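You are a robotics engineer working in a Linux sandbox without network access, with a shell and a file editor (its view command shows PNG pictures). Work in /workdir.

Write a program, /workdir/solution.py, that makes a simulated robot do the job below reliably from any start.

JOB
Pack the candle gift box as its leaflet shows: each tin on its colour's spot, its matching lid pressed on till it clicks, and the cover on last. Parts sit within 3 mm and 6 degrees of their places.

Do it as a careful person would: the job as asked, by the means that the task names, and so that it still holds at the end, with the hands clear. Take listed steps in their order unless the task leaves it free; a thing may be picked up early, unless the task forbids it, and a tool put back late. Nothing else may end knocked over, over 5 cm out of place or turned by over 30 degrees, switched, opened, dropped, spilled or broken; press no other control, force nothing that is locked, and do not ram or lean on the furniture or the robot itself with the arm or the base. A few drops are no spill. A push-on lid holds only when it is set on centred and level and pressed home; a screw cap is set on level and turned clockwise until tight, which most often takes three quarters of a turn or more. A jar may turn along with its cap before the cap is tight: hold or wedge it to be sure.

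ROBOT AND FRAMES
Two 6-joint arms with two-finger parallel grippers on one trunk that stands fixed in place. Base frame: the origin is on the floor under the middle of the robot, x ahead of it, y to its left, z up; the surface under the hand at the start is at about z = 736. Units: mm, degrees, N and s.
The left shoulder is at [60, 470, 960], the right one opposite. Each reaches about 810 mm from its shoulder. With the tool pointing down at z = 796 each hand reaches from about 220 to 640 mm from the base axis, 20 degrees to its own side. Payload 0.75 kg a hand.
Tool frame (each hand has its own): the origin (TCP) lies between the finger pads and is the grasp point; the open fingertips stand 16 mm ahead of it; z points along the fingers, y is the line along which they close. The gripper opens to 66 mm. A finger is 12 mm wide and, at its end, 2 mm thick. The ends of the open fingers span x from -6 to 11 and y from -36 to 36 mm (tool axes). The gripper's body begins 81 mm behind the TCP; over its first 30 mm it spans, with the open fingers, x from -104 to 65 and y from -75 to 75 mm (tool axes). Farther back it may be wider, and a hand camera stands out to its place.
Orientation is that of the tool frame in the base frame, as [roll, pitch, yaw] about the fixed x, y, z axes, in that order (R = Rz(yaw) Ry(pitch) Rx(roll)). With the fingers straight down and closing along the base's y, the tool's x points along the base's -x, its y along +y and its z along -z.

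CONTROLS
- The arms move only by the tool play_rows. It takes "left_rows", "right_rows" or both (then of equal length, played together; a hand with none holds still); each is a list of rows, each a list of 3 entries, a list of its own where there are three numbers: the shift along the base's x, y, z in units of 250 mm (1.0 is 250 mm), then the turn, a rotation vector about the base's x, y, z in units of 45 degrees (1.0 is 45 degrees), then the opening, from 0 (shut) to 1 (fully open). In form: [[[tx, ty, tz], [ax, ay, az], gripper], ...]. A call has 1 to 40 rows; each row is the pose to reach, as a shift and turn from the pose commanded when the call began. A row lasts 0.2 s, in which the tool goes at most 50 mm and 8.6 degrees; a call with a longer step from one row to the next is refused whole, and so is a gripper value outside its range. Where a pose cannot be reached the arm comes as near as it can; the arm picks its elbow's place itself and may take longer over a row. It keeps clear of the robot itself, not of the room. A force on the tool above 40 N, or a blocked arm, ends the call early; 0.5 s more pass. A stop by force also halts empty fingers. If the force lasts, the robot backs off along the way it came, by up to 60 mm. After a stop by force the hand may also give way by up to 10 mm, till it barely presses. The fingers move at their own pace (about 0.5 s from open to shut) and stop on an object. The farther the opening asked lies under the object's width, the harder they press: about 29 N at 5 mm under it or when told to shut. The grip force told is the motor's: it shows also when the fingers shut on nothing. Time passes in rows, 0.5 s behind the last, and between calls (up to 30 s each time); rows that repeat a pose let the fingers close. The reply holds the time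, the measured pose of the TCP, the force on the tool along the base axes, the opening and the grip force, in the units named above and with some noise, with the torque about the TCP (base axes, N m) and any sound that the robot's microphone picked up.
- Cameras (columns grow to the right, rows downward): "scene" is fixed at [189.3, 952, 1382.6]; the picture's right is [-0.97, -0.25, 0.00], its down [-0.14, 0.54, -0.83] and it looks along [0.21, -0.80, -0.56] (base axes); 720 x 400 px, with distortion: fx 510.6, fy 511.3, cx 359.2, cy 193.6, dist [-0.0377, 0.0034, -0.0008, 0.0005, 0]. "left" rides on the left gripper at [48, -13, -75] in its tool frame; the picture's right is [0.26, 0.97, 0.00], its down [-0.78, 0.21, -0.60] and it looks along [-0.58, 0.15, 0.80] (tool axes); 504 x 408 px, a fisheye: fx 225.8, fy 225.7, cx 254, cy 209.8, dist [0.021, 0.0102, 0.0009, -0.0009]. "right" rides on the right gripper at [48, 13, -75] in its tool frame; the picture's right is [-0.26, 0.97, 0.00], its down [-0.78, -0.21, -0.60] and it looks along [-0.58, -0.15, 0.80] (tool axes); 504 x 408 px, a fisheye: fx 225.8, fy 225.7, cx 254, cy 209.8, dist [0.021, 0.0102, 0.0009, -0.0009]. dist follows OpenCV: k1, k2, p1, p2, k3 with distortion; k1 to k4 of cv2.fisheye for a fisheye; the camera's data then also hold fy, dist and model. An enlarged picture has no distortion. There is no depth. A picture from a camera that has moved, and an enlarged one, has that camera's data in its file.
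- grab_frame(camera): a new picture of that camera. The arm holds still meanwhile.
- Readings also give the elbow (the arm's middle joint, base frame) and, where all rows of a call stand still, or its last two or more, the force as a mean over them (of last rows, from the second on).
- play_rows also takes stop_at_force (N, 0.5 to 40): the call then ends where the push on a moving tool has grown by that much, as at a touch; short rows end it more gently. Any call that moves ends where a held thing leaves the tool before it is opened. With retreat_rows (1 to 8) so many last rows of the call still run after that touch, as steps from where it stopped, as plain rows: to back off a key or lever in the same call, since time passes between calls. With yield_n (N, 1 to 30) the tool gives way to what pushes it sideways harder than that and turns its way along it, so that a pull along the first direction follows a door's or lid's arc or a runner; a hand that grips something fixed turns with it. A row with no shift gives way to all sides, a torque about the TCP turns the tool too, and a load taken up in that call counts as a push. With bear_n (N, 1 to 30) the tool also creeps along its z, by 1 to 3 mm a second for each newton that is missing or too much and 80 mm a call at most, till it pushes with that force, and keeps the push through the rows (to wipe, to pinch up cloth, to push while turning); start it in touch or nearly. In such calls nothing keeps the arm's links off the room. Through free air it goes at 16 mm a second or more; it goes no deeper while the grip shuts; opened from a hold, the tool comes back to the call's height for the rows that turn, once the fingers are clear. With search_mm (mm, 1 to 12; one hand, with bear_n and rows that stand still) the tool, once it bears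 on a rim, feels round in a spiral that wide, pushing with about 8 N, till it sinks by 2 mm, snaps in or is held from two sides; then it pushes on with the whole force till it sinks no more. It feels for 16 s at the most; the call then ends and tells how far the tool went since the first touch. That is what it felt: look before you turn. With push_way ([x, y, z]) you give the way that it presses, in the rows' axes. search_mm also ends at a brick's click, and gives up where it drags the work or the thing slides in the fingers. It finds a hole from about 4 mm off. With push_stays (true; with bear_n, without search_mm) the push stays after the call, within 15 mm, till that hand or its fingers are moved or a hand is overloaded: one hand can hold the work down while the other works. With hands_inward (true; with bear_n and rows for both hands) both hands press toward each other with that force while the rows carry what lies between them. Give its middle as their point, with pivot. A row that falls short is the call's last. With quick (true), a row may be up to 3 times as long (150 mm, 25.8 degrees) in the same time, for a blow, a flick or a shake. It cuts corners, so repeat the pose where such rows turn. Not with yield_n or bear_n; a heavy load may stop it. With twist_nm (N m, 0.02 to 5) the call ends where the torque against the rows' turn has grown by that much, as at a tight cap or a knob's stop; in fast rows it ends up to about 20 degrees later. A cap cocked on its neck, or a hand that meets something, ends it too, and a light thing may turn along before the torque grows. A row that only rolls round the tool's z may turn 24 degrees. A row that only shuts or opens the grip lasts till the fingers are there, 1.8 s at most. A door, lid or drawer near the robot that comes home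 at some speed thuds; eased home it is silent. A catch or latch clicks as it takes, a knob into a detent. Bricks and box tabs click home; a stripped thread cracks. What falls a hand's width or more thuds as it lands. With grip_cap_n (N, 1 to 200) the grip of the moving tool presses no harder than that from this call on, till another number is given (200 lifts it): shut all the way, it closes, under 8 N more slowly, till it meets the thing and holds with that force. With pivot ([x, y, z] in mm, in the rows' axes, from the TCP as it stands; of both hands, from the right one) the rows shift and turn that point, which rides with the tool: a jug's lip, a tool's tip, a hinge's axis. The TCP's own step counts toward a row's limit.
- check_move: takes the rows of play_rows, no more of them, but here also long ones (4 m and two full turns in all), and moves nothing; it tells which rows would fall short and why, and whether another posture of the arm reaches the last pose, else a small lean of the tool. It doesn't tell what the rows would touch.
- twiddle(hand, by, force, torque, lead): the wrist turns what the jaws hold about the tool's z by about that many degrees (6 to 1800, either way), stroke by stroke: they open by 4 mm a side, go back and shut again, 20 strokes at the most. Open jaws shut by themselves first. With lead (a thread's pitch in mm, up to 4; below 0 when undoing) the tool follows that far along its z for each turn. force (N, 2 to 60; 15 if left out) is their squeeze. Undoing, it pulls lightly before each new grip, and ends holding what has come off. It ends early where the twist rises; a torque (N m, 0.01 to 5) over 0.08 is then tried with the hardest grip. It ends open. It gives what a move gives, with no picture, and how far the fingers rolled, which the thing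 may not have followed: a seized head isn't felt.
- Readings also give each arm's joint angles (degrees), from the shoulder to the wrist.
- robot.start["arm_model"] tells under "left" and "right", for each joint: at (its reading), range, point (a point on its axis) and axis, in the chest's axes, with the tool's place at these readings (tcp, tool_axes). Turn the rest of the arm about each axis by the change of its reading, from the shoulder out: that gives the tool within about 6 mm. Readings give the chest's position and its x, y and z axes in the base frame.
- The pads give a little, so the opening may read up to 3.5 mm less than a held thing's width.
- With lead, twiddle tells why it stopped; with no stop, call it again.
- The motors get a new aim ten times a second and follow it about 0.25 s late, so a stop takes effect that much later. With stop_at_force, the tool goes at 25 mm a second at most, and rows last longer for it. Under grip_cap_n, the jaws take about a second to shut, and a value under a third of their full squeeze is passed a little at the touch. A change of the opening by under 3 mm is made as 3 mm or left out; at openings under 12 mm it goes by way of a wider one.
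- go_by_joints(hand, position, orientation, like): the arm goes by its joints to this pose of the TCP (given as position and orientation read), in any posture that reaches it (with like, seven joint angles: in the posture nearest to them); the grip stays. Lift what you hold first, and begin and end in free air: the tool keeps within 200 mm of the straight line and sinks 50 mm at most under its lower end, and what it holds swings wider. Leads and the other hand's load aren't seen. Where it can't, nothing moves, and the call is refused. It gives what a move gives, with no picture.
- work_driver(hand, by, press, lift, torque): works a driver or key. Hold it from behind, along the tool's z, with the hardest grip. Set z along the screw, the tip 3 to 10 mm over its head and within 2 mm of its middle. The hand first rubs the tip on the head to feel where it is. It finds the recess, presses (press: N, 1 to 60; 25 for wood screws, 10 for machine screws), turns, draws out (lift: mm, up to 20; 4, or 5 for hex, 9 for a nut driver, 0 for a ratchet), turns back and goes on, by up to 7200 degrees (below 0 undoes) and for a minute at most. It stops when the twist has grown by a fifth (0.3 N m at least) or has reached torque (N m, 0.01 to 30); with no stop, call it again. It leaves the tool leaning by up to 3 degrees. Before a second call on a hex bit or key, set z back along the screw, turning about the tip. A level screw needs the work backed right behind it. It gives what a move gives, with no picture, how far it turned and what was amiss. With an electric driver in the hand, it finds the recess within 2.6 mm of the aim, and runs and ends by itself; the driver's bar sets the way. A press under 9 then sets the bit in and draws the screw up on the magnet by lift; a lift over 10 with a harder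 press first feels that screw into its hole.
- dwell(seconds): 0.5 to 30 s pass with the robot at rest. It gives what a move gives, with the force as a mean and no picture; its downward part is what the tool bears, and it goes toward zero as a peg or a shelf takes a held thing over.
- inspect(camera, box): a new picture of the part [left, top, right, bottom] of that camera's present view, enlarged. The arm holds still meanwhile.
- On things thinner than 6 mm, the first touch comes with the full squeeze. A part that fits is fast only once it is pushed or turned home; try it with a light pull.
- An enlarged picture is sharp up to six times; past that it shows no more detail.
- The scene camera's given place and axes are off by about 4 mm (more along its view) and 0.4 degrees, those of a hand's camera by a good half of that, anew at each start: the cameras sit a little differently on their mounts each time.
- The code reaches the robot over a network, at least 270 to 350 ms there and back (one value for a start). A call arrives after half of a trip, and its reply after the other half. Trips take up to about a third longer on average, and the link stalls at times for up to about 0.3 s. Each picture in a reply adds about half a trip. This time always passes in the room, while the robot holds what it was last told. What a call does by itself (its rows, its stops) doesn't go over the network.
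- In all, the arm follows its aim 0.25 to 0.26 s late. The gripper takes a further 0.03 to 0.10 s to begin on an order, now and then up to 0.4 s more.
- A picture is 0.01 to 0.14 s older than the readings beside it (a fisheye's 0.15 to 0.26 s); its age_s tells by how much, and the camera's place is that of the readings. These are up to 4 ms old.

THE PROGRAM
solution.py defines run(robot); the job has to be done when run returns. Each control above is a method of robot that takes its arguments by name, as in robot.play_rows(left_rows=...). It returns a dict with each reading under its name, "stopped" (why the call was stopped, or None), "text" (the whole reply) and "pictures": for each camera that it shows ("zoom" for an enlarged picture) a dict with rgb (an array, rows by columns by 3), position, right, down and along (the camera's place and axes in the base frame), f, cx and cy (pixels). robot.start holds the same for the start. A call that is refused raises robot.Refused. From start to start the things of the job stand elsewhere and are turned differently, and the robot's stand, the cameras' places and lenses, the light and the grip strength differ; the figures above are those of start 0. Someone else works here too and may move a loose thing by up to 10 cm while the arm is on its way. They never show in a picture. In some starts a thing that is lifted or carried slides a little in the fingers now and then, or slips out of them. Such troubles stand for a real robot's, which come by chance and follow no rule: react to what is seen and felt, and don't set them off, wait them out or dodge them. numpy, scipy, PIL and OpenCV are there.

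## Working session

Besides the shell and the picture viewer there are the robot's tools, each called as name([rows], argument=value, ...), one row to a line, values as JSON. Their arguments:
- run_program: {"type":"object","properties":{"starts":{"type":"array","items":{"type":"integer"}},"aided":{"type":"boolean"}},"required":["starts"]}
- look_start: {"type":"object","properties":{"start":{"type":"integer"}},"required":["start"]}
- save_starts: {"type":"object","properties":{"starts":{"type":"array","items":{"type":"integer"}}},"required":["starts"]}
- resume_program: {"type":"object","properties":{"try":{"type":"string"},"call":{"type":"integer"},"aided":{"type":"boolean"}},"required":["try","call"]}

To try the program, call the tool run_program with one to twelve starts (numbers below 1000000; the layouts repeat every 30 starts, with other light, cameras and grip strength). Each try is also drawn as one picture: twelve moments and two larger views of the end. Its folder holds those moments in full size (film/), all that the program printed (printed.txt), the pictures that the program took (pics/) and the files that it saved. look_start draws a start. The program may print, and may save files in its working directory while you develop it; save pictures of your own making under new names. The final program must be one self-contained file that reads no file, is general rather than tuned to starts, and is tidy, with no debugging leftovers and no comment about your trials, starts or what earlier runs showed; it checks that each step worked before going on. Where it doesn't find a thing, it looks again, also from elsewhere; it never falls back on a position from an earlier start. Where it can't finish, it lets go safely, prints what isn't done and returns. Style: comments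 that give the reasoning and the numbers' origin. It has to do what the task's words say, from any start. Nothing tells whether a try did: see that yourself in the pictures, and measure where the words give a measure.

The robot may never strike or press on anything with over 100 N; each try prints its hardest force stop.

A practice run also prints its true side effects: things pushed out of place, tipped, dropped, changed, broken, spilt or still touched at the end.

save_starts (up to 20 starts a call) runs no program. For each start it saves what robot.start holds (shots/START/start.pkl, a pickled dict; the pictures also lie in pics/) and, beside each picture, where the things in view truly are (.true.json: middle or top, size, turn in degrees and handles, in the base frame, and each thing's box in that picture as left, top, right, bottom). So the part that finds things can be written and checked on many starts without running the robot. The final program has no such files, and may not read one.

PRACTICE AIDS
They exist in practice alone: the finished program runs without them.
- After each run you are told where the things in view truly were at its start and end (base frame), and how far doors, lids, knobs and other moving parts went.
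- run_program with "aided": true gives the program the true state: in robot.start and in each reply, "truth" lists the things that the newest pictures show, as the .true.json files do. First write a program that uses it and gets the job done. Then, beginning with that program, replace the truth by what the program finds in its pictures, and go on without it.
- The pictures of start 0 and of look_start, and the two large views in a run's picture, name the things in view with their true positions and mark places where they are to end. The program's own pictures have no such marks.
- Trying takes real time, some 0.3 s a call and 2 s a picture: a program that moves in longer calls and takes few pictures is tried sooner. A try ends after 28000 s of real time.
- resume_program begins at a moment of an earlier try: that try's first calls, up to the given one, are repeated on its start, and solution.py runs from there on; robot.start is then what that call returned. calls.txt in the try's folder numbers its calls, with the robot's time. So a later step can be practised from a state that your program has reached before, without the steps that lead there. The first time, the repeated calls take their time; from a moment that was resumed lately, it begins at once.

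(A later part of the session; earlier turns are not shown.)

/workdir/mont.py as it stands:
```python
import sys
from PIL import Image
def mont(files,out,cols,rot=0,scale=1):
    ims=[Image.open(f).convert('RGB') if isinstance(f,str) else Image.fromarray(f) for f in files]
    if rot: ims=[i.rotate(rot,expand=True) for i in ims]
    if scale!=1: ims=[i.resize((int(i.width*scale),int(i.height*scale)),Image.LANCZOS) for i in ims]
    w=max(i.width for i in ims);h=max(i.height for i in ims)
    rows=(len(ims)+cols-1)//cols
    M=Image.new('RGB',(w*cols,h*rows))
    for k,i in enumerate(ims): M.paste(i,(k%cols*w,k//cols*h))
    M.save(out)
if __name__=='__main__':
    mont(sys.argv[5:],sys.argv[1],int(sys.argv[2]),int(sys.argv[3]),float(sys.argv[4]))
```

```bash
cd /workdir; ls runs runs/*4 runs/*4/pics | head -120 | tr '\n' ' '; cat runs/*_start4/printed.txt
```

```text
runs: 002_start0 003_start4  runs/003_start4: calls.txt film film.png log.pkl pics printed.txt solution.py  runs/003_start4/pics: 000_left.json 000_left.png 000_right.json 000_right.png 000_scene.json 000_scene.png 002_left.json 002_left.png 055_left.json 055_left.png 056_zoom.json 056_zoom.png 058_left.json 058_left.png 059_zoom.json 059_zoom.png 062_left.json 062_left.png 063_zoom.json 063_zoom.png 065_left.json 065_left.png 066_zoom.json 066_zoom.png 069_left.json 069_left.png 070_zoom.json 070_zoom.png 072_left.json 072_left.png 073_zoom.json 073_zoom.png 076_left.json 076_left.png 077_zoom.json 077_zoom.png 079_left.json 079_left.png 081_zoom.json 081_zoom.png 083_left.json 083_left.png 084_zoom.json 084_zoom.png 087_left.json 087_left.png 088_zoom.json 088_zoom.png 090_left.json 090_left.png 091_zoom.json 091_zoom.png 094_left.json 094_left.png 095_zoom.json 095_zoom.png 097_left.json 097_left.png 098_zoom.json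 098_zoom.png 101_left.json 101_left.png 102_zoom.json 102_zoom.png go [422. 198. 867.] err [0.1 1.3 4.9] [-0.3 -0.1  0. ] [1.1, -0.2, 2.3] None 1.9
t: 1.9
left_position: [422.1, 199.3, 871.9]
left_orientation: [-179.7, 10.1, -179.9]
left_ft_force: [1.1, -0.2, 2.3]
left_wrist_torque: [0.03, 0.02, 0.01]
left_finger_gap: 65.9
left_gripper_force: 0.1
left_joint angles: [39.5, 21.2, 0.0, 98.7, -7.8, 52.4, 43.9]
left_elbow: [187.0, 365.9, 1218.0]
right_position: [343.7, -71.1, 985.4]
right_orientation: [-178.8, -1.0, -179.7]
right_ft_force: [0.7, 0.3, -0.1]
right_wrist_torque: [0.02, -0.06, -0.03]
right_finger_gap: 65.9
right_gripper_force: 0.0
right_joint angles: [54.5, 28.4, 0.0, 63.6, 0.2, 89.6, 54.2]
right_elbow: [173.0, -311.1, 1196.1]
left joints allow a turn about the tool's z of: [220.0, -130.0]
chest position: [-0.1, -0.2, 960.0]
chest axes: [[1.0, 0.0, 0.0], [0.0, 1.0, 0.0], [0.0, 0.0, 1.0]] dict_keys(['stopped', 'text', 't', 'left_position', 'left_orientation', 'left_ft_force', 'left_wrist_torque', 'left_finger_gap', 'left_gripper_force', 'left_joint angles', 'left_elbow', 'right_position', 'right_orientation', 'right_ft_force', 'right_wrist_torque', 'right_finger_gap', 'right_gripper_force', 'right_joint angles', 'right_elbow', "left joints allow a turn about the tool's z of", 'chest position', 'chest axes', 'truth', 'pictures']) dict_keys([])
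taken dict_keys(['stopped', 'text', 'taken', 'truth', 'pictures'])
0 1 [ 0.6 -0.4 -0.9] [39.5, 21.4, 0.0, 98.7, -7.9, 52.2, 43.9] [0.2, -0.4, 0.9] 3.5
0 1 [-0.4  0.3 -1.8] [39.5, 21.6, 0.0, 98.7, -7.9, 52.2, 43.9] [-1.6, 1.4, 1.0] 4.5
0 1 [ 0.   0.1 -0.2] [39.5, 21.6, 0.0, 98.7, -7.9, 52.2, 43.9] [-1.5, 1.0, 0.7] 5.6
0 1 [-0.5  0.6 -1.3] [39.5, 21.7, 0.0, 98.7, -7.9, 52.3, 43.9] [-3.3, 2.0, 1.5] 6.7
0 1 [ 0.3 -0.3 -1.1] [39.5, 22.0, 0.0, 98.6, -7.9, 52.3, 43.9] [-3.6, 2.8, -0.4] 7.7
0 1 [ 0.5 -0.2 -0.2] [39.5, 22.1, 0.0, 98.5, -7.9, 52.4, 43.7] [-3.9, 2.6, -0.3] 8.8
0 -1 [ 1.5 -1.2  0.6] [39.5, 22.1, 0.0, 98.4, -7.9, 51.9, 43.7] [0.6, -0.6, 1.1] 9.9
0 -1 [0.1 0.  0.1] [39.5, 22.1, 0.0, 98.4, -8.0, 51.9, 43.8] [0.9, -1.2, 0.9] 10.9
0 -1 [ 0.1 -0.1  0. ] [39.5, 22.1, 0.0, 98.4, -8.0, 51.9, 43.8] [2.4, -1.4, -0.5] 12.0
0 -1 [-1.1  0.8 -1.6] [39.5, 22.1, 0.0, 98.7, -8.0, 51.8, 43.8] [3.0, -1.3, 0.5] 13.1
0 -1 [-0.6  0.4 -0.9] [39.5, 22.1, 0.0, 98.8, -8.0, 51.7, 43.9] [2.7, -1.7, -0.5] 14.1
0 -1 [-0.2  0.3 -0.2] [39.5, 22.1, 0.0, 98.9, -8.0, 51.7, 44.1] [3.6, -2.2, -0.4] 15.1
0 -1 [-1.3  0.4 -1. ] [39.6, 22.1, 0.0, 99.1, -8.1, 51.6, 44.2] [4.3, -2.7, -0.5] 16.2
0 -1 [-0.8  0.3 -0.9] [39.6, 22.1, 0.0, 99.3, -8.1, 51.6, 44.2] [4.8, -1.8, -0.4] 17.3
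1 1 [-1.   0.9 -0.6] [39.6, 22.0, 0.0, 99.6, -8.1, 51.5, 44.2] [3.3, -2.6, -0.7] 18.3
1 1 [-0.6  0.6 -0.7] [39.6, 21.9, 0.0, 99.8, -8.1, 51.4, 44.2] [3.4, -3.4, -0.3] 19.4
1 1 [-0.2  0.2  0.5] [39.6, 21.8, 0.0, 99.9, -8.1, 51.4, 44.2] [4.5, -3.4, -2.1] 20.4
1 1 [0. 0. 0.] [39.6, 21.8, 0.0, 99.9, -8.1, 51.4, 44.2] [3.2, -4.1, -1.0] 21.4
1 1 [-0.5  0.3 -0.4] [39.6, 21.8, 0.0, 100.0, -8.1, 51.2, 44.2] [3.6, -2.9, -2.1] 22.5
1 1 [-0.6  0.8 -0.3] [39.6, 21.6, 0.0, 100.4, -8.1, 51.0, 44.2] [5.0, -3.4, -1.1] 23.6
1 -1 [0.  0.  0.1] [39.6, 21.6, 0.0, 100.4, -8.1, 51.0, 44.2] [3.0, -2.2, -1.1] 24.6
1 -1 [0. 0. 0.] [39.6, 21.6, 0.0, 100.4, -8.1, 51.0, 44.2] [3.8, -2.6, -1.5] 25.7
1 -1 [-0.4  0.4  0. ] [39.6, 21.6, 0.0, 100.4, -8.1, 51.1, 44.2] [0.6, -0.4, -1.1] 26.7
1 -1 [-0.3  0.4  0. ] [39.6, 21.6, 0.0, 100.4, -8.1, 51.3, 44.2] [-0.5, 0.4, -1.4] 27.8
1 -1 [-0.1  0.1  0. ] [39.6, 21.6, 0.0, 100.4, -8.1, 51.3, 44.2] [-0.2, 1.5, -2.0] 28.9
1 -1 [-0.4 -0.3  0. ] [39.6, 21.6, 0.0, 100.4, -8.1, 51.3, 44.2] [-0.1, 0.4, -1.2] 29.9
1 -1 [-0.1 -1.1  0.6] [39.8, 21.6, 0.0, 100.3, -8.1, 51.4, 44.4] [-1.7, 2.1, -1.1] 30.9
1 -1 [-0.4 -1.2  0.3] [39.9, 21.6, 0.0, 100.2, -8.1, 51.4, 44.5] [-1.8, 1.4, -1.2] 32.0
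2 1 [ 0.9 -0.7  0.9] [39.9, 21.6, 0.0, 100.0, -8.1, 51.5, 44.5] [-1.5, 1.8, -1.0] 33.1
2 1 [-0.5  0.   0.2] [39.9, 21.6, 0.0, 99.9, -8.1, 51.7, 44.5] [-1.8, 2.1, -0.3] 34.1
2 1 [-0.3  0.3  0.2] [40.0, 21.6, 0.0, 99.8, -8.1, 52.0, 44.5] [0.3, 0.9, -1.7] 35.2
2 1 [-0.3  0.2  0.2] [40.0, 21.6, 0.0, 99.8, -8.1, 52.2, 44.5] [-0.6, 1.3, -1.9] 36.2
2 1 [0. 0. 0.] [40.0, 21.6, 0.0, 99.8, -8.1, 52.2, 44.5] [-1.3, 0.1, -2.1] 37.3
2 1 [-0.4  0.4  0.1] [40.0, 21.6, 0.0, 99.8, -8.1, 52.3, 44.5] [-0.1, 0.4, -1.9] 38.4
2 -1 [ 0.8 -0.7  0.8] [40.0, 21.6, 0.0, 99.6, -8.1, 52.4, 44.5] [-1.3, 0.7, -1.8] 39.4
2 -1 [ 0.3 -0.3  0. ] [40.0, 21.6, 0.0, 99.6, -8.1, 52.3, 44.5] [0.7, -0.4, -0.4] 40.6
2 -1 [ 0.2 -0.3  0.3] [40.0, 21.6, 0.0, 99.6, -8.1, 52.2, 44.5] [0.1, 0.7, -0.7] 41.6
2 -1 [ 0.2 -0.3  0.1] [40.0, 21.6, 0.0, 99.6, -8.1, 52.1, 44.5] [-0.2, 0.6, -0.9] 42.7
2 -1 [ 0.4 -0.3 -0.1] [40.0, 21.6, 0.0, 99.6, -8.1, 51.9, 44.5] [0.5, 0.6, -0.9] 43.8
2 -1 [ 0.5 -0.5  0. ] [40.0, 21.6, 0.0, 99.6, -8.1, 51.7, 44.5] [1.5, 0.0, 0.3] 44.9
2 -1 [ 0.5 -0.3  0.1] [40.0, 21.6, 0.0, 99.6, -8.1, 51.5, 44.5] [-0.4, -0.3, 0.0] 45.9
2 -1 [ 0.8 -0.6  0.1] [40.0, 21.6, 0.0, 99.6, -8.2, 51.2, 44.5] [0.2, 1.1, 1.1] 47.0
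go [422. 198. 817.] err [-5.   1.1 -0.9] [ 0.4 -0.1  0. ] [-3.3, 2.5, -0.1] None 48.3
go [422. 228. 807.] err [ 3.  -3.3 -2.4] [-0.5  1.2  0.3] [2.5, -1.9, -1.7] None 51.6
go [422. 228. 807.] err [ 0.1  0.9 -1.6] [-0.3  1.1 -0. ] [3.0, -3.1, -1.8] None 55.0
go [422. 198. 807.] err [ 1.9  2.7 -0.1] [1.4 0.  0. ] [2.7, -2.0, -2.5] None 58.4
go [442. 148. 797.] err [-1.5  3.1  3. ] [ 1.3 -1.2  0.5] [-3.3, 2.8, 1.3] None 61.8
go [422. 238. 797.] err [ 1.8 -5.7 -4. ] [ 0.5 -0.1 -0.4] [3.6, -3.0, -1.8] None 64.8
go [422. 198. 817.] err [-5.8  0.5  6.2] [ 0.5  2.5 -0.2] [-2.9, 1.5, 0.3] None 70.3
go [291. 451. 819.] err [ 5.9 -4.   4.3] [ 1.  -0.3 -1.3] [2.5, -0.8, -2.0] None 75.0
go [291. 451. 809.] err [0.2 0.8 1. ] [-0.5  0.2  0.6] [1.7, -0.3, 0.1] None 78.4
go [291. 451. 809.] err [-5.3  1.9 -0.6] [-0.4  0.3  1.1] [-3.2, -0.3, 1.2] None 81.7
go [221. 451. 799.] err [27.2  0.2  5.3] [  5.7   5.4 -29.5] [2.6, -0.3, 0.1] None 85.8
go [438. 448. 839.] err [-8.2 -1.1 -5.6] [ 0.4  0.7 -0.7] [-3.0, 0.3, -0.5] None 89.0
go [458. 458. 829.] err [ 0.  -1.6 -0.1] [-0.8  0.9  0.7] [-3.1, -0.5, 0.6] None 92.4
go [478. 468. 829.] err [1.3 2.7 0.4] [-1.1  0.4  0.6] [-3.8, 0.5, 0.4] None 95.7
```

```bash
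cd /workdir; P=runs/003_start4/pics; python3 mont.py tmp/a.png 3 180 1 $P/{055_left,056_zoom,062_left,063_zoom,065_left,066_zoom,069_left,070_zoom,073_zoom}.png; python3 mont.py tmp/b.png 3 180 1 $P/{079_left,081_zoom,084_zoom,088_zoom,090_left,091_zoom,094_left,098_zoom,102_zoom}.png; head -8 runs/003_start4/calls.txt; tail -3 runs/003_start4/calls.txt
```

```text
1 1.9 s play_rows
2 2.3 s grab_frame
3 3.5 s play_rows
4 4.5 s play_rows
5 5.6 s play_rows
6 6.7 s play_rows
7 7.7 s play_rows
8 8.8 s play_rows
84 95.7 s play_rows
85 96.0 s grab_frame
86 96.6 s inspect
```

View /workdir/tmp/a.png

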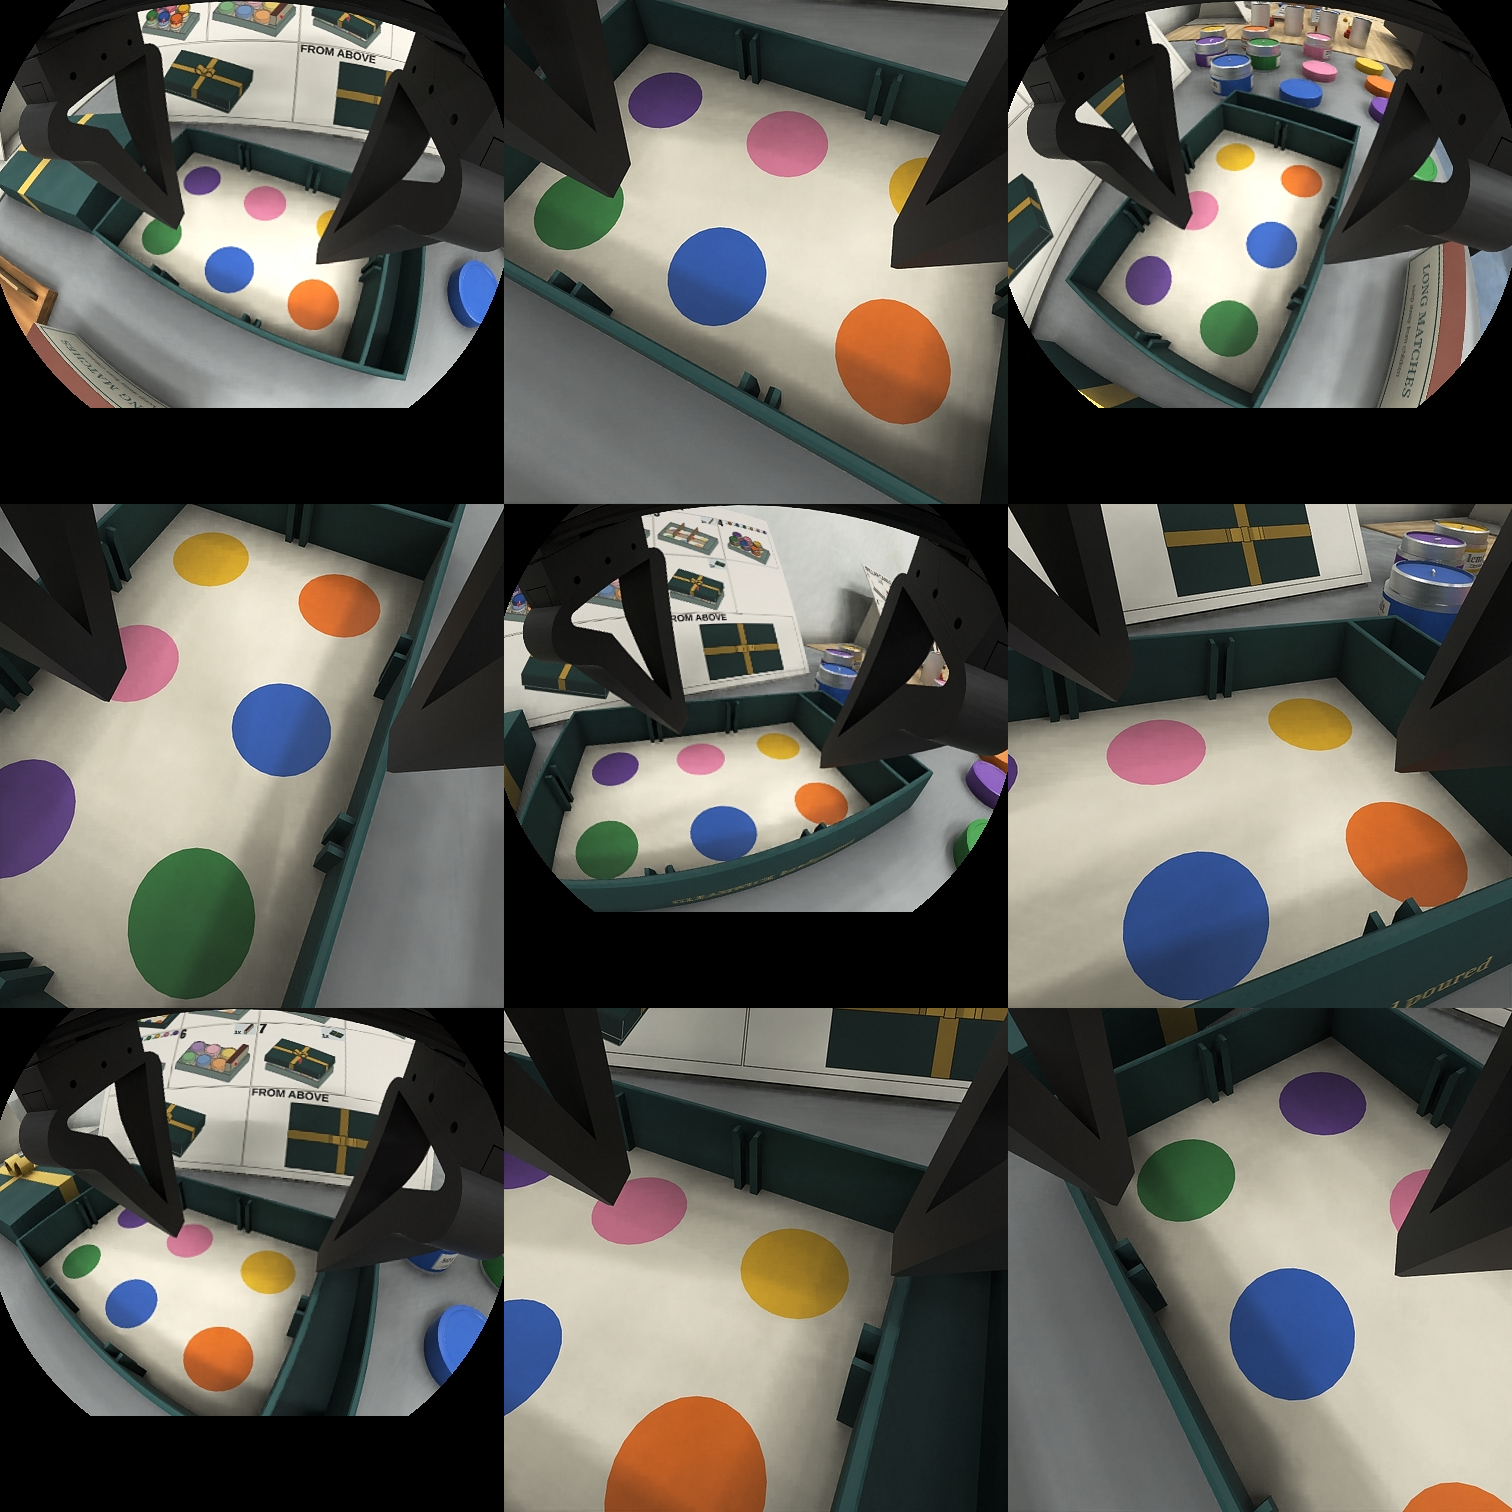

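View /workdir/tmp/b.png

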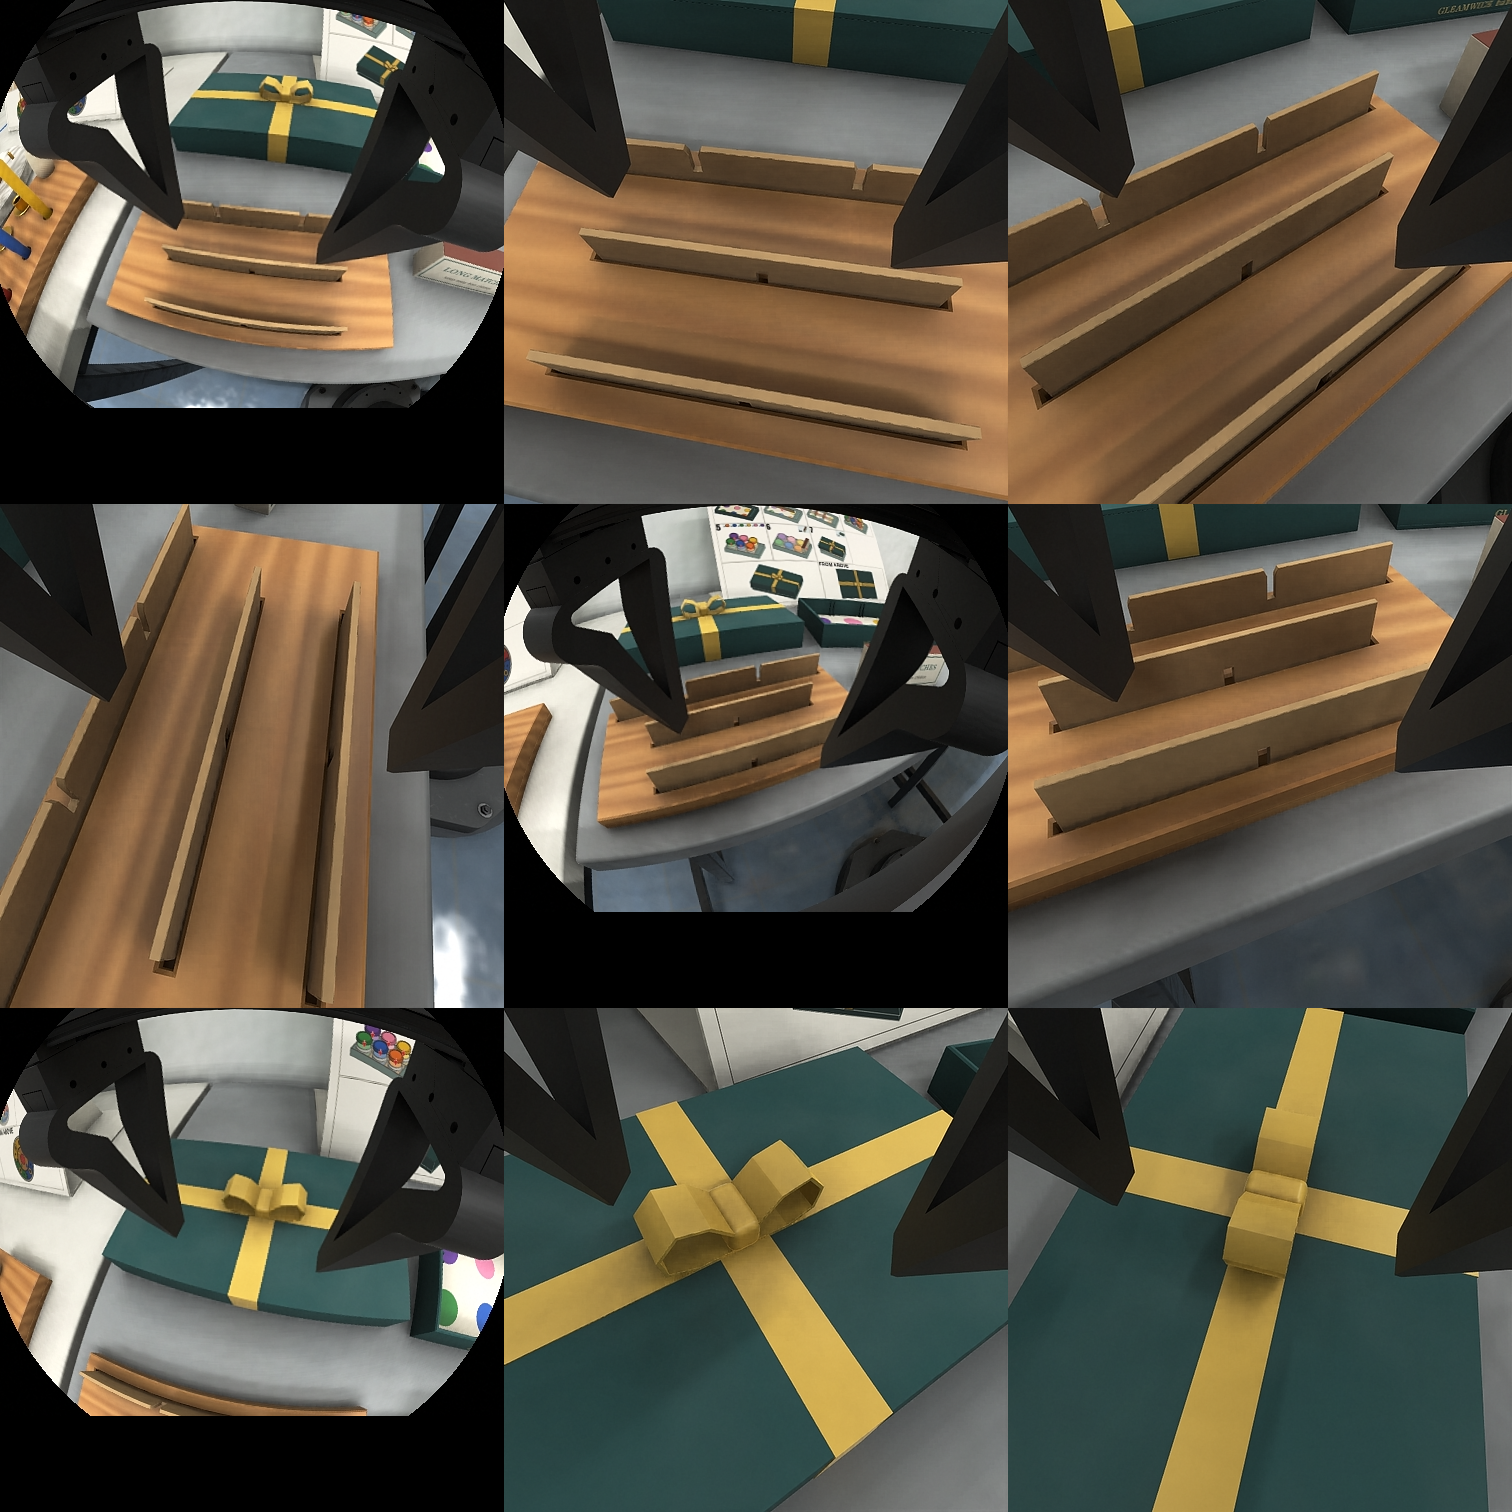

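```bash
cd /workdir; cat > dev.py <<'E'
import numpy as np, cv2, pickle
from scipy.spatial.transform import Rotation as Ro
from scipy.optimize import least_squares
from scipy import ndimage as ndi
np.set_printoptions(suppress=True,precision=2,linewidth=200)
def rv(w): return cv2.Rodrigues(np.asarray(w,float))[0]
def lg(R): return Ro.from_matrix(R).as_rotvec()
def TT(R=np.eye(3),p=(0,0,0)):
    T=np.eye(4);T[:3,:3]=R;T[:3,3]=p;return T
def ap(T,P): return np.asarray(P,float)@T[:3,:3].T+T[:3,3]
inv=np.linalg.inv
def v2T(v): return TT(rv(v[3:6]),v[:3])
def T2v(T): return np.r_[T[:3,3],lg(T[:3,:3])]
def show(T): v=T2v(T); return np.r_[v[:3],np.degrees(v[3:])]
def camT(p):
    R=np.c_[p['right'],p['down'],p['along']];U,_,V=np.linalg.svd(R);return TT(U@V,p['position'])
def toolT(r,h): return TT(Ro.from_euler('xyz',r[h+'_orientation'],degrees=True).as_matrix(),r[h+'_position'])
def proj(p,X):
    X=np.asarray(X,float);x,y,z=X[...,0],X[...,1],X[...,2]
    f=p['f'];fy=p.get('fy',f)
    if p.get('model')=='fisheye':
        r=np.hypot(x,y)+1e-12;t=np.arctan2(r,z);k=p['dist'];t2=t*t
        s=t*(1+t2*(k[0]+t2*(k[1]+t2*(k[2]+t2*k[3]))))/r
        return np.stack([f*s*x+p['cx'],fy*s*y+p['cy']],-1)
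    a,b=x/z,y/z
    if 'dist' in p:
        k1,k2,p1,p2,k3=p['dist'];r2=a*a+b*b;s=1+r2*(k1+r2*(k2+r2*k3))
        a,b=a*s+2*p1*a*b+p2*(r2+2*a*a),b*s+p1*(r2+2*b*b)+2*p2*a*b
    return np.stack([f*a+p['cx'],fy*b+p['cy']],-1)
def rays(p,uv):
    uv=np.asarray(uv,float);a=(uv[...,0]-p['cx'])/p['f'];b=(uv[...,1]-p['cy'])/p.get('fy',p['f'])
    if p.get('model')=='fisheye':
        d=np.hypot(a,b)+1e-12;t=d.copy();k=p['dist']
        for _ in range(12): t2=t*t;t=d/(1+t2*(k[0]+t2*(k[1]+t2*(k[2]+t2*k[3]))))
        return np.stack([np.sin(t)*a/d,np.sin(t)*b/d,np.cos(t)],-1)
    v=np.stack([a,b,np.ones_like(a)],-1);return v/np.linalg.norm(v,axis=-1,keepdims=True)
def onplane(p,T,uv,z):
    d=rays(p,uv)@T[:3,:3].T;return T[:3,3]+d*((z-T[2,3])/d[...,2])[...,None]
def samp(img,uv):
    sh=uv.shape[:-1];m=uv.reshape(-1,2)
    return np.stack([ndi.map_coordinates(img[...,c],[m[:,1],m[:,0]],order=1,mode='nearest') for c in range(3)],-1).reshape(*sh,3)
HUE=dict(purple=272,pink=335,yellow=47,green=128,blue=218,orange=24)
# box frame: x along length toward pocket, y toward the leaflet
SP=dict(purple=(-1,1),pink=(0,1),yellow=(1,1),green=(-1,-1),blue=(0,-1),orange=(1,-1))
def spot_fit(p,T0,px=60,py=60,rad=17,it=(30,15,6,3,3),x0=-13,z=2):
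    """T0: camera in box frame. returns T, edge data"""
    img=p['rgb'].astype(np.float32);hsv=cv2.cvtColor(cv2.GaussianBlur(img/255,(0,0),1),cv2.COLOR_RGB2HSV)
    C={c:np.array([x0+px*i,py/2*j,z]) for c,(i,j) in SP.items()}
    E={}
    for c in C:
        m=(abs((hsv[...,0]-HUE[c]+180)%360-180)<(11 if c in('yellow','orange') else 22))&(hsv[...,1]>(.22 if c=='pink' else .36))&(hsv[...,2]>.2)
        n,L,st,ce=cv2.connectedComponentsWithStats(m.astype(np.uint8))
        best=None
        for k in range(1,n):
            if st[k,4]<60: continue
            d=np.linalg.norm(onplane(p,T0,ce[k],z)-C[c])
            if d<35 and (best is None or st[k,4]>best[0]): best=(st[k,4],k)
        if not best: continue
        k=best[1];ct=max(cv2.findContours((L==k).astype(np.uint8),0,1)[0],key=len)[:,0].astype(float)
        ct=ct[::max(1,len(ct)//60)]
        nr=ct-ce[k];nr/=np.linalg.norm(nr,axis=1,keepdims=True)+1e-9
        s=np.arange(-4,4.01,.25);P=samp(img,ct[:,None]+nr[:,None]*s[:,None])
        a,b=P[:,:3].mean(1),P[:,-3:].mean(1)
        ok=(b.min(1)>90)&(b.min(1)>.7*b.max(1))&(b.min(1)>a.min(1)+25)
        f=((P-a[:,None])*(b-a)[:,None]).sum(2)/(((b-a)**2).sum(1)[:,None]+1e-6)
        off=4.125-f.sum(1)*.25
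        if ok.sum()>15:E[c]=(ct+nr*off[:,None])[ok]
    if len(E)<4: return None,E,9
    def res(v):
        T=T0@v2T(v);return np.concatenate([np.linalg.norm(onplane(p,T,E[c],z)-C[c],axis=1)-v[6] for c in E])
    def res0(v):
        T=T0@v2T(v);return np.r_[np.concatenate([(onplane(p,T,E[c],z).mean(0)-C[c])[:2] for c in E]),v[:3]*.1,v[3:]*20]
    v=least_squares(res0,np.zeros(6)).x
    s=least_squares(res,np.r_[v,rad],loss='cauchy',f_scale=.2,x_scale=[1,1,1,.01,.01,.01,1])
    return T0@v2T(s.x),E,(np.median(abs(s.fun)),s.x[6])
def boxT(t): return TT(rv([0,0,np.radians(t['yaw'])]),[*t['centre'][:2],t['foot_top_z'][0]])
E
cat > a1.py <<'E'
from dev import *
L=pickle.load(open('runs/003_start4/log.pkl','rb'))
B=boxT(L[0][1]['truth'][0])
for k,r in L[:75]:
    if k in('move','start'): last=r
    if k=='move': continue
    p=r['pictures'].get('left') or r['pictures']['zoom']
    T0=inv(B)@camT(p)
    T,E,e=spot_fit(p,T0)
    if T is None: continue
    W=toolT(last,'left');M=inv(W)@camT(p)
    Wt=B@T@inv(M)
    print(k,len(E),np.array(e),'tcp err',Wt[:3,3]-W[:3,3],np.degrees(lg(Wt[:3,:3]@W[:3,:3].T)),'tool',show(inv(W)@Wt)[3:],'M',show(M))
E
python3 a1.py
```

```text
start 6 [ 0.17 16.59] tcp err [ 6.25  5.01 -5.41] [ 1.34  0.9  -0.91] tool [-1.35  0.89  0.9 ] M [ 49.25 -13.19 -76.21 -31.19 -23.97  72.46]
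pic 6 [ 0.09 16.69] tcp err [ 4.    2.96 -4.7 ] [ 2.09  0.06 -0.95] tool [-1.89  0.06  1.31] M [ 48.66 -13.29 -75.84 -31.27 -24.15  72.43]
pic 6 [ 0.1  16.74] tcp err [ 3.92  3.12 -4.25] [ 1.94  0.3  -1.25] tool [-1.94  0.29  1.25] M [ 48.77 -13.77 -75.68 -30.96 -23.8   72.54]
zoom 6 [ 0.04 16.77] tcp err [ 3.65  2.36 -4.84] [ 2.09  0.31 -1.16] tool [-2.08  0.3   1.17] M [ 48.77 -13.77 -75.68 -30.96 -23.8   72.53]
pic 5 [ 0.1  16.71] tcp err [ 2.23  1.31 -4.59] [ 1.69  0.01 -1.23] tool [-1.21  1.22  1.2 ] M [ 48.81 -12.8  -76.23 -31.21 -24.01  72.56]
zoom 5 [ 0.03 16.77] tcp err [ 2.06  1.02 -4.48] [ 1.87  0.27 -1.23] tool [-1.15  1.53  1.19] M [ 48.81 -12.8  -76.23 -31.21 -24.01  72.56]
pic 6 [ 0.09 16.7 ] tcp err [ 0.77  0.75 -4.55] [ 1.36  0.32 -1.25] tool [0.33 1.38 1.22] M [ 49.   -12.66 -76.13 -31.19 -23.96  72.65]
zoom 6 [ 0.03 16.77] tcp err [ 0.42  0.61 -4.5 ] [ 1.67  0.34 -1.25] tool [0.35 1.69 1.21] M [ 49.   -12.66 -76.13 -31.19 -23.96  72.65]
pic 6 [ 0.08 16.73] tcp err [ 1.12 -1.73 -5.84] [ 1.45  0.2  -1.47] tool [-0.05  1.14  1.73] M [ 49.04 -13.16 -76.5  -31.32 -23.93  72.38]
zoom 5 [ 0.03 16.77] tcp err [ 0.93 -2.04 -6.  ] [ 1.6   0.3  -1.46] tool [-0.09  1.32  1.74] M [ 49.04 -13.16 -76.5  -31.32 -23.94  72.37]
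pic 6 [ 0.07 16.73] tcp err [ 4.81  3.46 -4.02] [ 2.39 -0.3  -0.86] tool [-2.05 -0.34  1.49] M [ 48.87 -13.83 -76.   -31.26 -23.83  72.42]
zoom 5 [ 0.03 16.78] tcp err [ 4.92  3.16 -4.34] [ 2.43 -0.14 -0.84] tool [-2.1  -0.18  1.48] M [ 48.87 -13.83 -76.   -31.26 -23.83  72.42]
pic 6 [ 0.07 16.77] tcp err [ 3.39  3.55 -4.04] [ 1.89  0.63 -1.2 ] tool [-1.95 -0.4   1.21] M [ 49.81 -12.38 -77.14 -31.12 -23.9   72.27]
zoom 5 [ 0.03 16.77] tcp err [ 3.4   3.12 -4.31] [ 2.01  0.57 -1.2 ] tool [-2.02 -0.51  1.21] M [ 49.81 -12.38 -77.14 -31.12 -23.9   72.27]
pic 5 [ 0.08 16.69] tcp err [-1.5  -1.92 -4.36] [ 0.56  0.29 -1.68] tool [1.08 0.63 1.3 ] M [ 48.83 -12.98 -76.01 -31.16 -24.13  72.46]
zoom 4 [ 0.03 16.76] tcp err [-1.82 -2.24 -4.47] [ 0.87  0.3  -1.7 ] tool [1.08 0.94 1.3 ] M [ 48.83 -12.98 -76.01 -31.17 -24.13  72.46]
```

```bash
cd /workdir; cat >> dev.py <<'E'
import json
from PIL import Image
def loadpic(f):
    p=json.load(open(f+'.json'));p['rgb']=np.array(Image.open(f+'.png').convert('RGB'));return p
def tri(obs):
    A=np.zeros((3,3));b=np.zeros(3)
    for p,T,uv in obs:
        d=T[:3,:3]@rays(p,uv);P=np.eye(3)-np.outer(d,d);A+=P;b+=P@T[:3,3]
    return np.linalg.solve(A,b)
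class Kin:
    def __init__(s,start,h):
        m=start['arm_model'][h];k=[0,1,3,4,5,6];c=np.array([0,0,960.])
        s.at=np.radians(m['at'])[k];s.pt=np.array(m['point'])[k]+c;s.ax=np.array(m['axis'])[k];s.ax/=np.linalg.norm(s.ax,axis=1,keepdims=True)
        U,_,V=np.linalg.svd(np.array(m['tool_axes']).T);s.T0=TT(U@V,m['tcp']+c);s.rng=np.radians(m['range'])[k]
    def fk(s,q,full=False):
        T=np.eye(4);P=[];A=[]
        for a,p,d in zip(s.ax,s.pt,q-s.at):
            P.append(ap(T,p));A.append(T[:3,:3]@a);R=rv(a*d);T=T@TT(R,p-R@p)
        T=T@s.T0
        if not full: return T
        P=np.array(P);A=np.array(A)
        return T,np.c_[np.cross(A,T[:3,3]-P),A].T,P,A
    def ik(s,T,q):
        q=q.copy()
        for _ in range(60):
            F,J,_,_=s.fk(q,True);e=np.r_[T[:3,3]-F[:3,3],lg(T[:3,:3]@F[:3,:3].T)]
            if abs(e).max()<1e-6: return q
            d=np.linalg.lstsq(J,e,rcond=None)[0];q+=d*min(1,.25/abs(d).max())
        return None
def tool(yaw,tilt):
    return (Ro.from_euler('z',yaw,degrees=True)*Ro.from_euler('y',-tilt,degrees=True)).as_matrix()@np.diag([-1.,1,-1])
E
cat > a2.py <<'E'
from dev import *
P=lambda n:loadpic(f'runs/002_start0/pics/{n:03d}_zoom')
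o=lambda n,uv:(P(n),camT(P(n)),uv)
print('TL',tri([o(2,(167,297)),o(6,(434.5,470))]),'BR',onplane(*o(3,(588,373)),738),'BL',onplane(*o(9,(222,998-798)),738))
L=pickle.load(open('runs/003_start4/log.pkl','rb'));K=Kin(L[0][1],'left')
Ms=[]
for s in range(20):
    r=pickle.load(open(f'shots/{s}/start.pkl','rb'));Ms.append([show(inv(Kin(r,h).T0)@camT(r['pictures'][h])) for h in('left','right')])
print(np.mean(Ms,0),np.std(Ms,0))
for k,r in L[-20:]:
    if k=='move': print(show(inv(K.fk(np.radians(r['left_joint angles'])[[0,1,3,4,5,6]]))@toolT(r,'left')))
E
python3 a2.py
cat > exp.py <<'E'
LOG=[]
def run(robot):
    LOG.append(('start',robot.start))
    T={t['name']:t for t in robot.start['truth']}
    b=np.array(T['teal gift box']['centre']);tz=T['teal gift box']['foot_top_z'][0]
    K={h:Kin(robot.start,h) for h in('left','right')};qc={h:K[h].at.copy() for h in K}
    def play(h,qs,tag='move',g=1):
        T0=K[h].fk(qc[h]);rows=[]
        for q in qs:
            F=K[h].fk(q);rows.append([list((F[:3,3]-T0[:3,3])/250),list(np.degrees(lg(F[:3,:3]@T0[:3,:3].T))/45),g])
        r=robot.play_rows(**{h+'_rows':rows});qc[h]=qs[-1].copy();r['qc']=qc[h];r['h']=h;r['q']=K[h].ik(toolT(r,h),qc[h]);LOG.append((tag,r))
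        if r['stopped']: print(r['stopped'])
        return r
    def go(h,p,R):
        T0=K[h].fk(qc[h]);w=lg(R@T0[:3,:3].T);d=p-T0[:3,3];n=int(max(np.linalg.norm(d)/35,np.degrees(np.linalg.norm(w))/8))+1
        qs=[];q=qc[h]
        for i in range(1,n+1):
            q=K[h].ik(TT(rv(w*i/n)@T0[:3,:3],T0[:3,3]+d*i/n),q)
            if q is None or q[2]>np.radians(150): return None
            qs.append(q)
        return play(h,qs+qs[-1:]*3)
    rng=np.random.default_rng(1)
    for h,o,sg in(('left','right',1),('right','left',-1)):
        go(o,np.array([330,-sg*330,980]),tool(0,0))
        n=0
        while n<22:
            p=np.array([rng.uniform(270,b[0]-20),b[1]+(rng.uniform(-200,300) if sg>0 else rng.uniform(-350,-50)),tz+rng.uniform(85,160)])
            if sg<0 and p[1]<b[1]-280: p[0]+=rng.uniform(0,100)
            yaw=np.clip(np.degrees(np.arctan2(b[1]-p[1],b[0]+30-p[0]))+rng.uniform(-25,25),-95,95);tilt=rng.uniform(0,35)
            if go(h,p,tool(yaw,tilt)) is None: continue
            n+=1
            r=robot.grab_frame(camera=h);LOG.append(('pic',r))
            if n%6==0:
                q0=qc[h].copy()
                for a in (1.5,0,-1.5,0):
                    play(h,[q0+np.radians(a)*np.array([1,1,1,1,1,1])]*5,'fric');LOG.append(('pic',robot.grab_frame(camera=h)))
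    pickle.dump(LOG,open('log.pkl','wb'))
E
cat dev.py exp.py > solution.py
```

```text
TL [ 779.    380.61 1007.4 ] BR [628.23 -56.18 738.  ] BL [646.22 366.27 738.  ]
[[ 48.94 -13.03 -76.2  -31.16 -24.    72.47]
 [ 46.88  11.58 -74.51 -25.68 -33.39 100.83]] [[0.13 0.12 0.13 0.05 0.06 0.05]
 [0.14 0.11 0.15 0.05 0.06 0.05]]
[-0.62  0.37 -0.22  0.03 -0.06 -0.05]
[-0.18  0.39 -0.18 -0.04 -0.05 -0.06]
[-0.07  0.02 -0.04  0.04 -0.   -0.02]
[ 0.09  0.08  0.24  0.02  0.06 -0.08]
[-0.19 -0.02 -0.13  0.02 -0.06 -0.02]
[-0.02  0.12  0.13 -0.01 -0.01  0.02]
```

run_program(starts=[1,3,5], aided=true)

```text
start 1: the program ran to its end; ended at 198 s after 138 calls; force stops 0; side effects: none; picture: runs/004_start1/film.png
truly, at the start (base frame, mm): teal gift box middle [499.0, 121.0, 753.0], turned -93.0 degrees; long divider middle [406.0, 379.0, 755.0], turned -98.0 degrees; short divider middle [370.0, 384.0, 755.0], turned -98.0 degrees; short divider middle [334.0, 389.0, 755.0], turned -98.0 degrees; purple candle tin middle [618.0, -133.0, 757.0], turned -146.0 degrees; pink candle tin middle [396.0, -206.0, 757.0], turned -116.0 degrees; yellow candle tin middle [616.0, -227.0, 757.0], turned -92.0 degrees; green candle tin middle [505.0, -126.0, 757.0], turned -81.0 degrees; blue candle tin middle [509.0, -44.0, 757.0], turned -63.0 degrees; orange candle tin middle [485.0, -218.0, 757.0], turned -51.0 degrees; long matchbox middle [383.0, 191.0, 757.0], turned -68.0 degrees; teal box cover middle [514.0, 376.0, 765.0], turned -92.0 degrees; purple tin lid middle [304.0, -20.0, 743.0], turned -100.0 degrees; pink tin lid middle [401.0, -112.0, 743.0], turned -90.0 degrees; yellow tin lid middle [305.0, -188.0, 743.0], turned -97.0 degrees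; green tin lid middle [386.0, 69.0, 743.0], turned -101.0 degrees
truly, at the end (base frame, mm): teal gift box middle [499.0, 121.0, 753.0], turned -93.0 degrees; long divider middle [406.0, 379.0, 755.0], turned -98.0 degrees; short divider middle [370.0, 384.0, 755.0], turned -98.0 degrees; short divider middle [334.0, 389.0, 755.0], turned -98.0 degrees; purple candle tin middle [618.0, -133.0, 757.0], turned -146.0 degrees; pink candle tin middle [396.0, -206.0, 757.0], turned -116.0 degrees; yellow candle tin middle [616.0, -227.0, 757.0], turned -92.0 degrees; green candle tin middle [505.0, -126.0, 757.0], turned -81.0 degrees; blue candle tin middle [509.0, -44.0, 757.0], turned -63.0 degrees; orange candle tin middle [485.0, -218.0, 757.0], turned -51.0 degrees; long matchbox middle [383.0, 191.0, 757.0], turned -68.0 degrees; teal box cover middle [514.0, 376.0, 765.0], turned -92.0 degrees; purple tin lid middle [304.0, -20.0, 743.0], turned -100.0 degrees; pink tin lid middle [401.0, -112.0, 743.0], turned -90.0 degrees; yellow tin lid middle [305.0, -188.0, 743.0], turned -97.0 degrees; green tin lid middle [386.0, 69.0, 743.0], turned -101.0 degrees

start 3: the program ran to its end; ended at 201 s after 138 calls; force stops 0; side effects: none; picture: runs/004_start3/film.png
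truly, at the start (base frame, mm): teal gift box middle [522.0, 144.0, 748.0], turned -100.0 degrees; long divider middle [479.0, 384.0, 750.0], turned -96.0 degrees; short divider middle [443.0, 387.0, 750.0], turned -96.0 degrees; short divider middle [407.0, 391.0, 750.0], turned -96.0 degrees; purple candle tin middle [614.0, -130.0, 752.0], turned -136.0 degrees; pink candle tin middle [438.0, -197.0, 752.0], turned -119.0 degrees; yellow candle tin middle [683.0, -220.0, 752.0], turned -92.0 degrees; green candle tin middle [530.0, -122.0, 752.0], turned -85.0 degrees; blue candle tin middle [533.0, -41.0, 752.0], turned -69.0 degrees; orange candle tin middle [522.0, -205.0, 752.0], turned -51.0 degrees; long matchbox middle [382.0, 212.0, 752.0], turned -78.0 degrees; teal box cover middle [593.0, 391.0, 760.0], turned -95.0 degrees; purple tin lid middle [378.0, -15.0, 738.0], turned -86.0 degrees; pink tin lid middle [441.0, -120.0, 738.0], turned -98.0 degrees; yellow tin lid middle [343.0, -194.0, 738.0], turned -88.0 degrees; green tin lid middle [391.0, 67.0, 738.0], turned -103.0 degrees
truly, at the end (base frame, mm): teal gift box middle [522.0, 144.0, 748.0], turned -100.0 degrees; long divider middle [479.0, 384.0, 750.0], turned -96.0 degrees; short divider middle [443.0, 387.0, 750.0], turned -96.0 degrees; short divider middle [407.0, 391.0, 750.0], turned -96.0 degrees; purple candle tin middle [614.0, -130.0, 752.0], turned -136.0 degrees; pink candle tin middle [438.0, -197.0, 752.0], turned -119.0 degrees; yellow candle tin middle [683.0, -220.0, 752.0], turned -92.0 degrees; green candle tin middle [530.0, -122.0, 752.0], turned -85.0 degrees; blue candle tin middle [533.0, -41.0, 752.0], turned -69.0 degrees; orange candle tin middle [522.0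, -205.0, 752.0], turned -51.0 degrees; long matchbox middle [382.0, 212.0, 752.0], turned -78.0 degrees; teal box cover middle [593.0, 391.0, 760.0], turned -95.0 degrees; purple tin lid middle [378.0, -15.0, 738.0], turned -86.0 degrees; pink tin lid middle [441.0, -120.0, 738.0], turned -98.0 degrees; yellow tin lid middle [343.0, -194.0, 738.0], turned -88.0 degrees; green tin lid middle [391.0, 67.0, 738.0], turned -103.0 degrees

start 5: the program ran to its end; ended at 204 s after 138 calls; force stops 0; side effects: none; picture: runs/004_start5/film.png
truly, at the start (base frame, mm): teal gift box middle [539.0, 166.0, 751.0], turned -89.0 degrees; long divider middle [403.0, 417.0, 754.0], turned -88.0 degrees; short divider middle [367.0, 415.0, 754.0], turned -88.0 degrees; short divider middle [331.0, 413.0, 754.0], turned -88.0 degrees; purple candle tin middle [619.0, -80.0, 755.0], turned -130.0 degrees; pink candle tin middle [434.0, -167.0, 755.0], turned -112.0 degrees; yellow candle tin middle [626.0, -171.0, 755.0], turned -81.0 degrees; green candle tin middle [520.0, -86.0, 755.0], turned -80.0 degrees; blue candle tin middle [519.0, -6.0, 755.0], turned -65.0 degrees; orange candle tin middle [523.0, -175.0, 755.0], turned -43.0 degrees; long matchbox middle [373.0, 210.0, 756.0], turned -88.0 degrees; teal box cover middle [519.0, 414.0, 763.0], turned -95.0 degrees; purple tin lid middle [332.0, -9.0, 742.0], turned -87.0 degrees; pink tin lid middle [434.0, -81.0, 742.0], turned -87.0 degrees; yellow tin lid middle [341.0, -171.0, 742.0], turned -95.0 degrees; green tin lid middle [349.0, 84.0, 742.0], turned -61.0 degrees
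truly, at the end (base frame, mm): teal gift box middle [539.0, 166.0, 751.0], turned -89.0 degrees; long divider middle [403.0, 417.0, 754.0], turned -88.0 degrees; short divider middle [367.0, 415.0, 754.0], turned -88.0 degrees; short divider middle [331.0, 413.0, 754.0], turned -88.0 degrees; purple candle tin middle [619.0, -80.0, 755.0], turned -130.0 degrees; pink candle tin middle [434.0, -167.0, 755.0], turned -112.0 degrees; yellow candle tin middle [626.0, -171.0, 755.0], turned -81.0 degrees; green candle tin middle [520.0, -86.0, 755.0], turned -80.0 degrees; blue candle tin middle [519.0, -6.0, 755.0], turned -65.0 degrees; orange candle tin middle [523.0, -175.0, 755.0], turned -43.0 degrees; long matchbox middle [373.0, 210.0, 756.0], turned -88.0 degrees; teal box cover middle [519.0, 414.0, 763.0], turned -95.0 degrees; purple tin lid middle [332.0, -9.0, 742.0], turned -87.0 degrees; pink tin lid middle [434.0, -81.0, 742.0], turned -87.0 degrees; yellow tin lid middle [341.0, -171.0, 742.0], turned -95.0 degrees; green tin lid middle [349.0, 84.0, 742.0], turned -61.0 degrees
```

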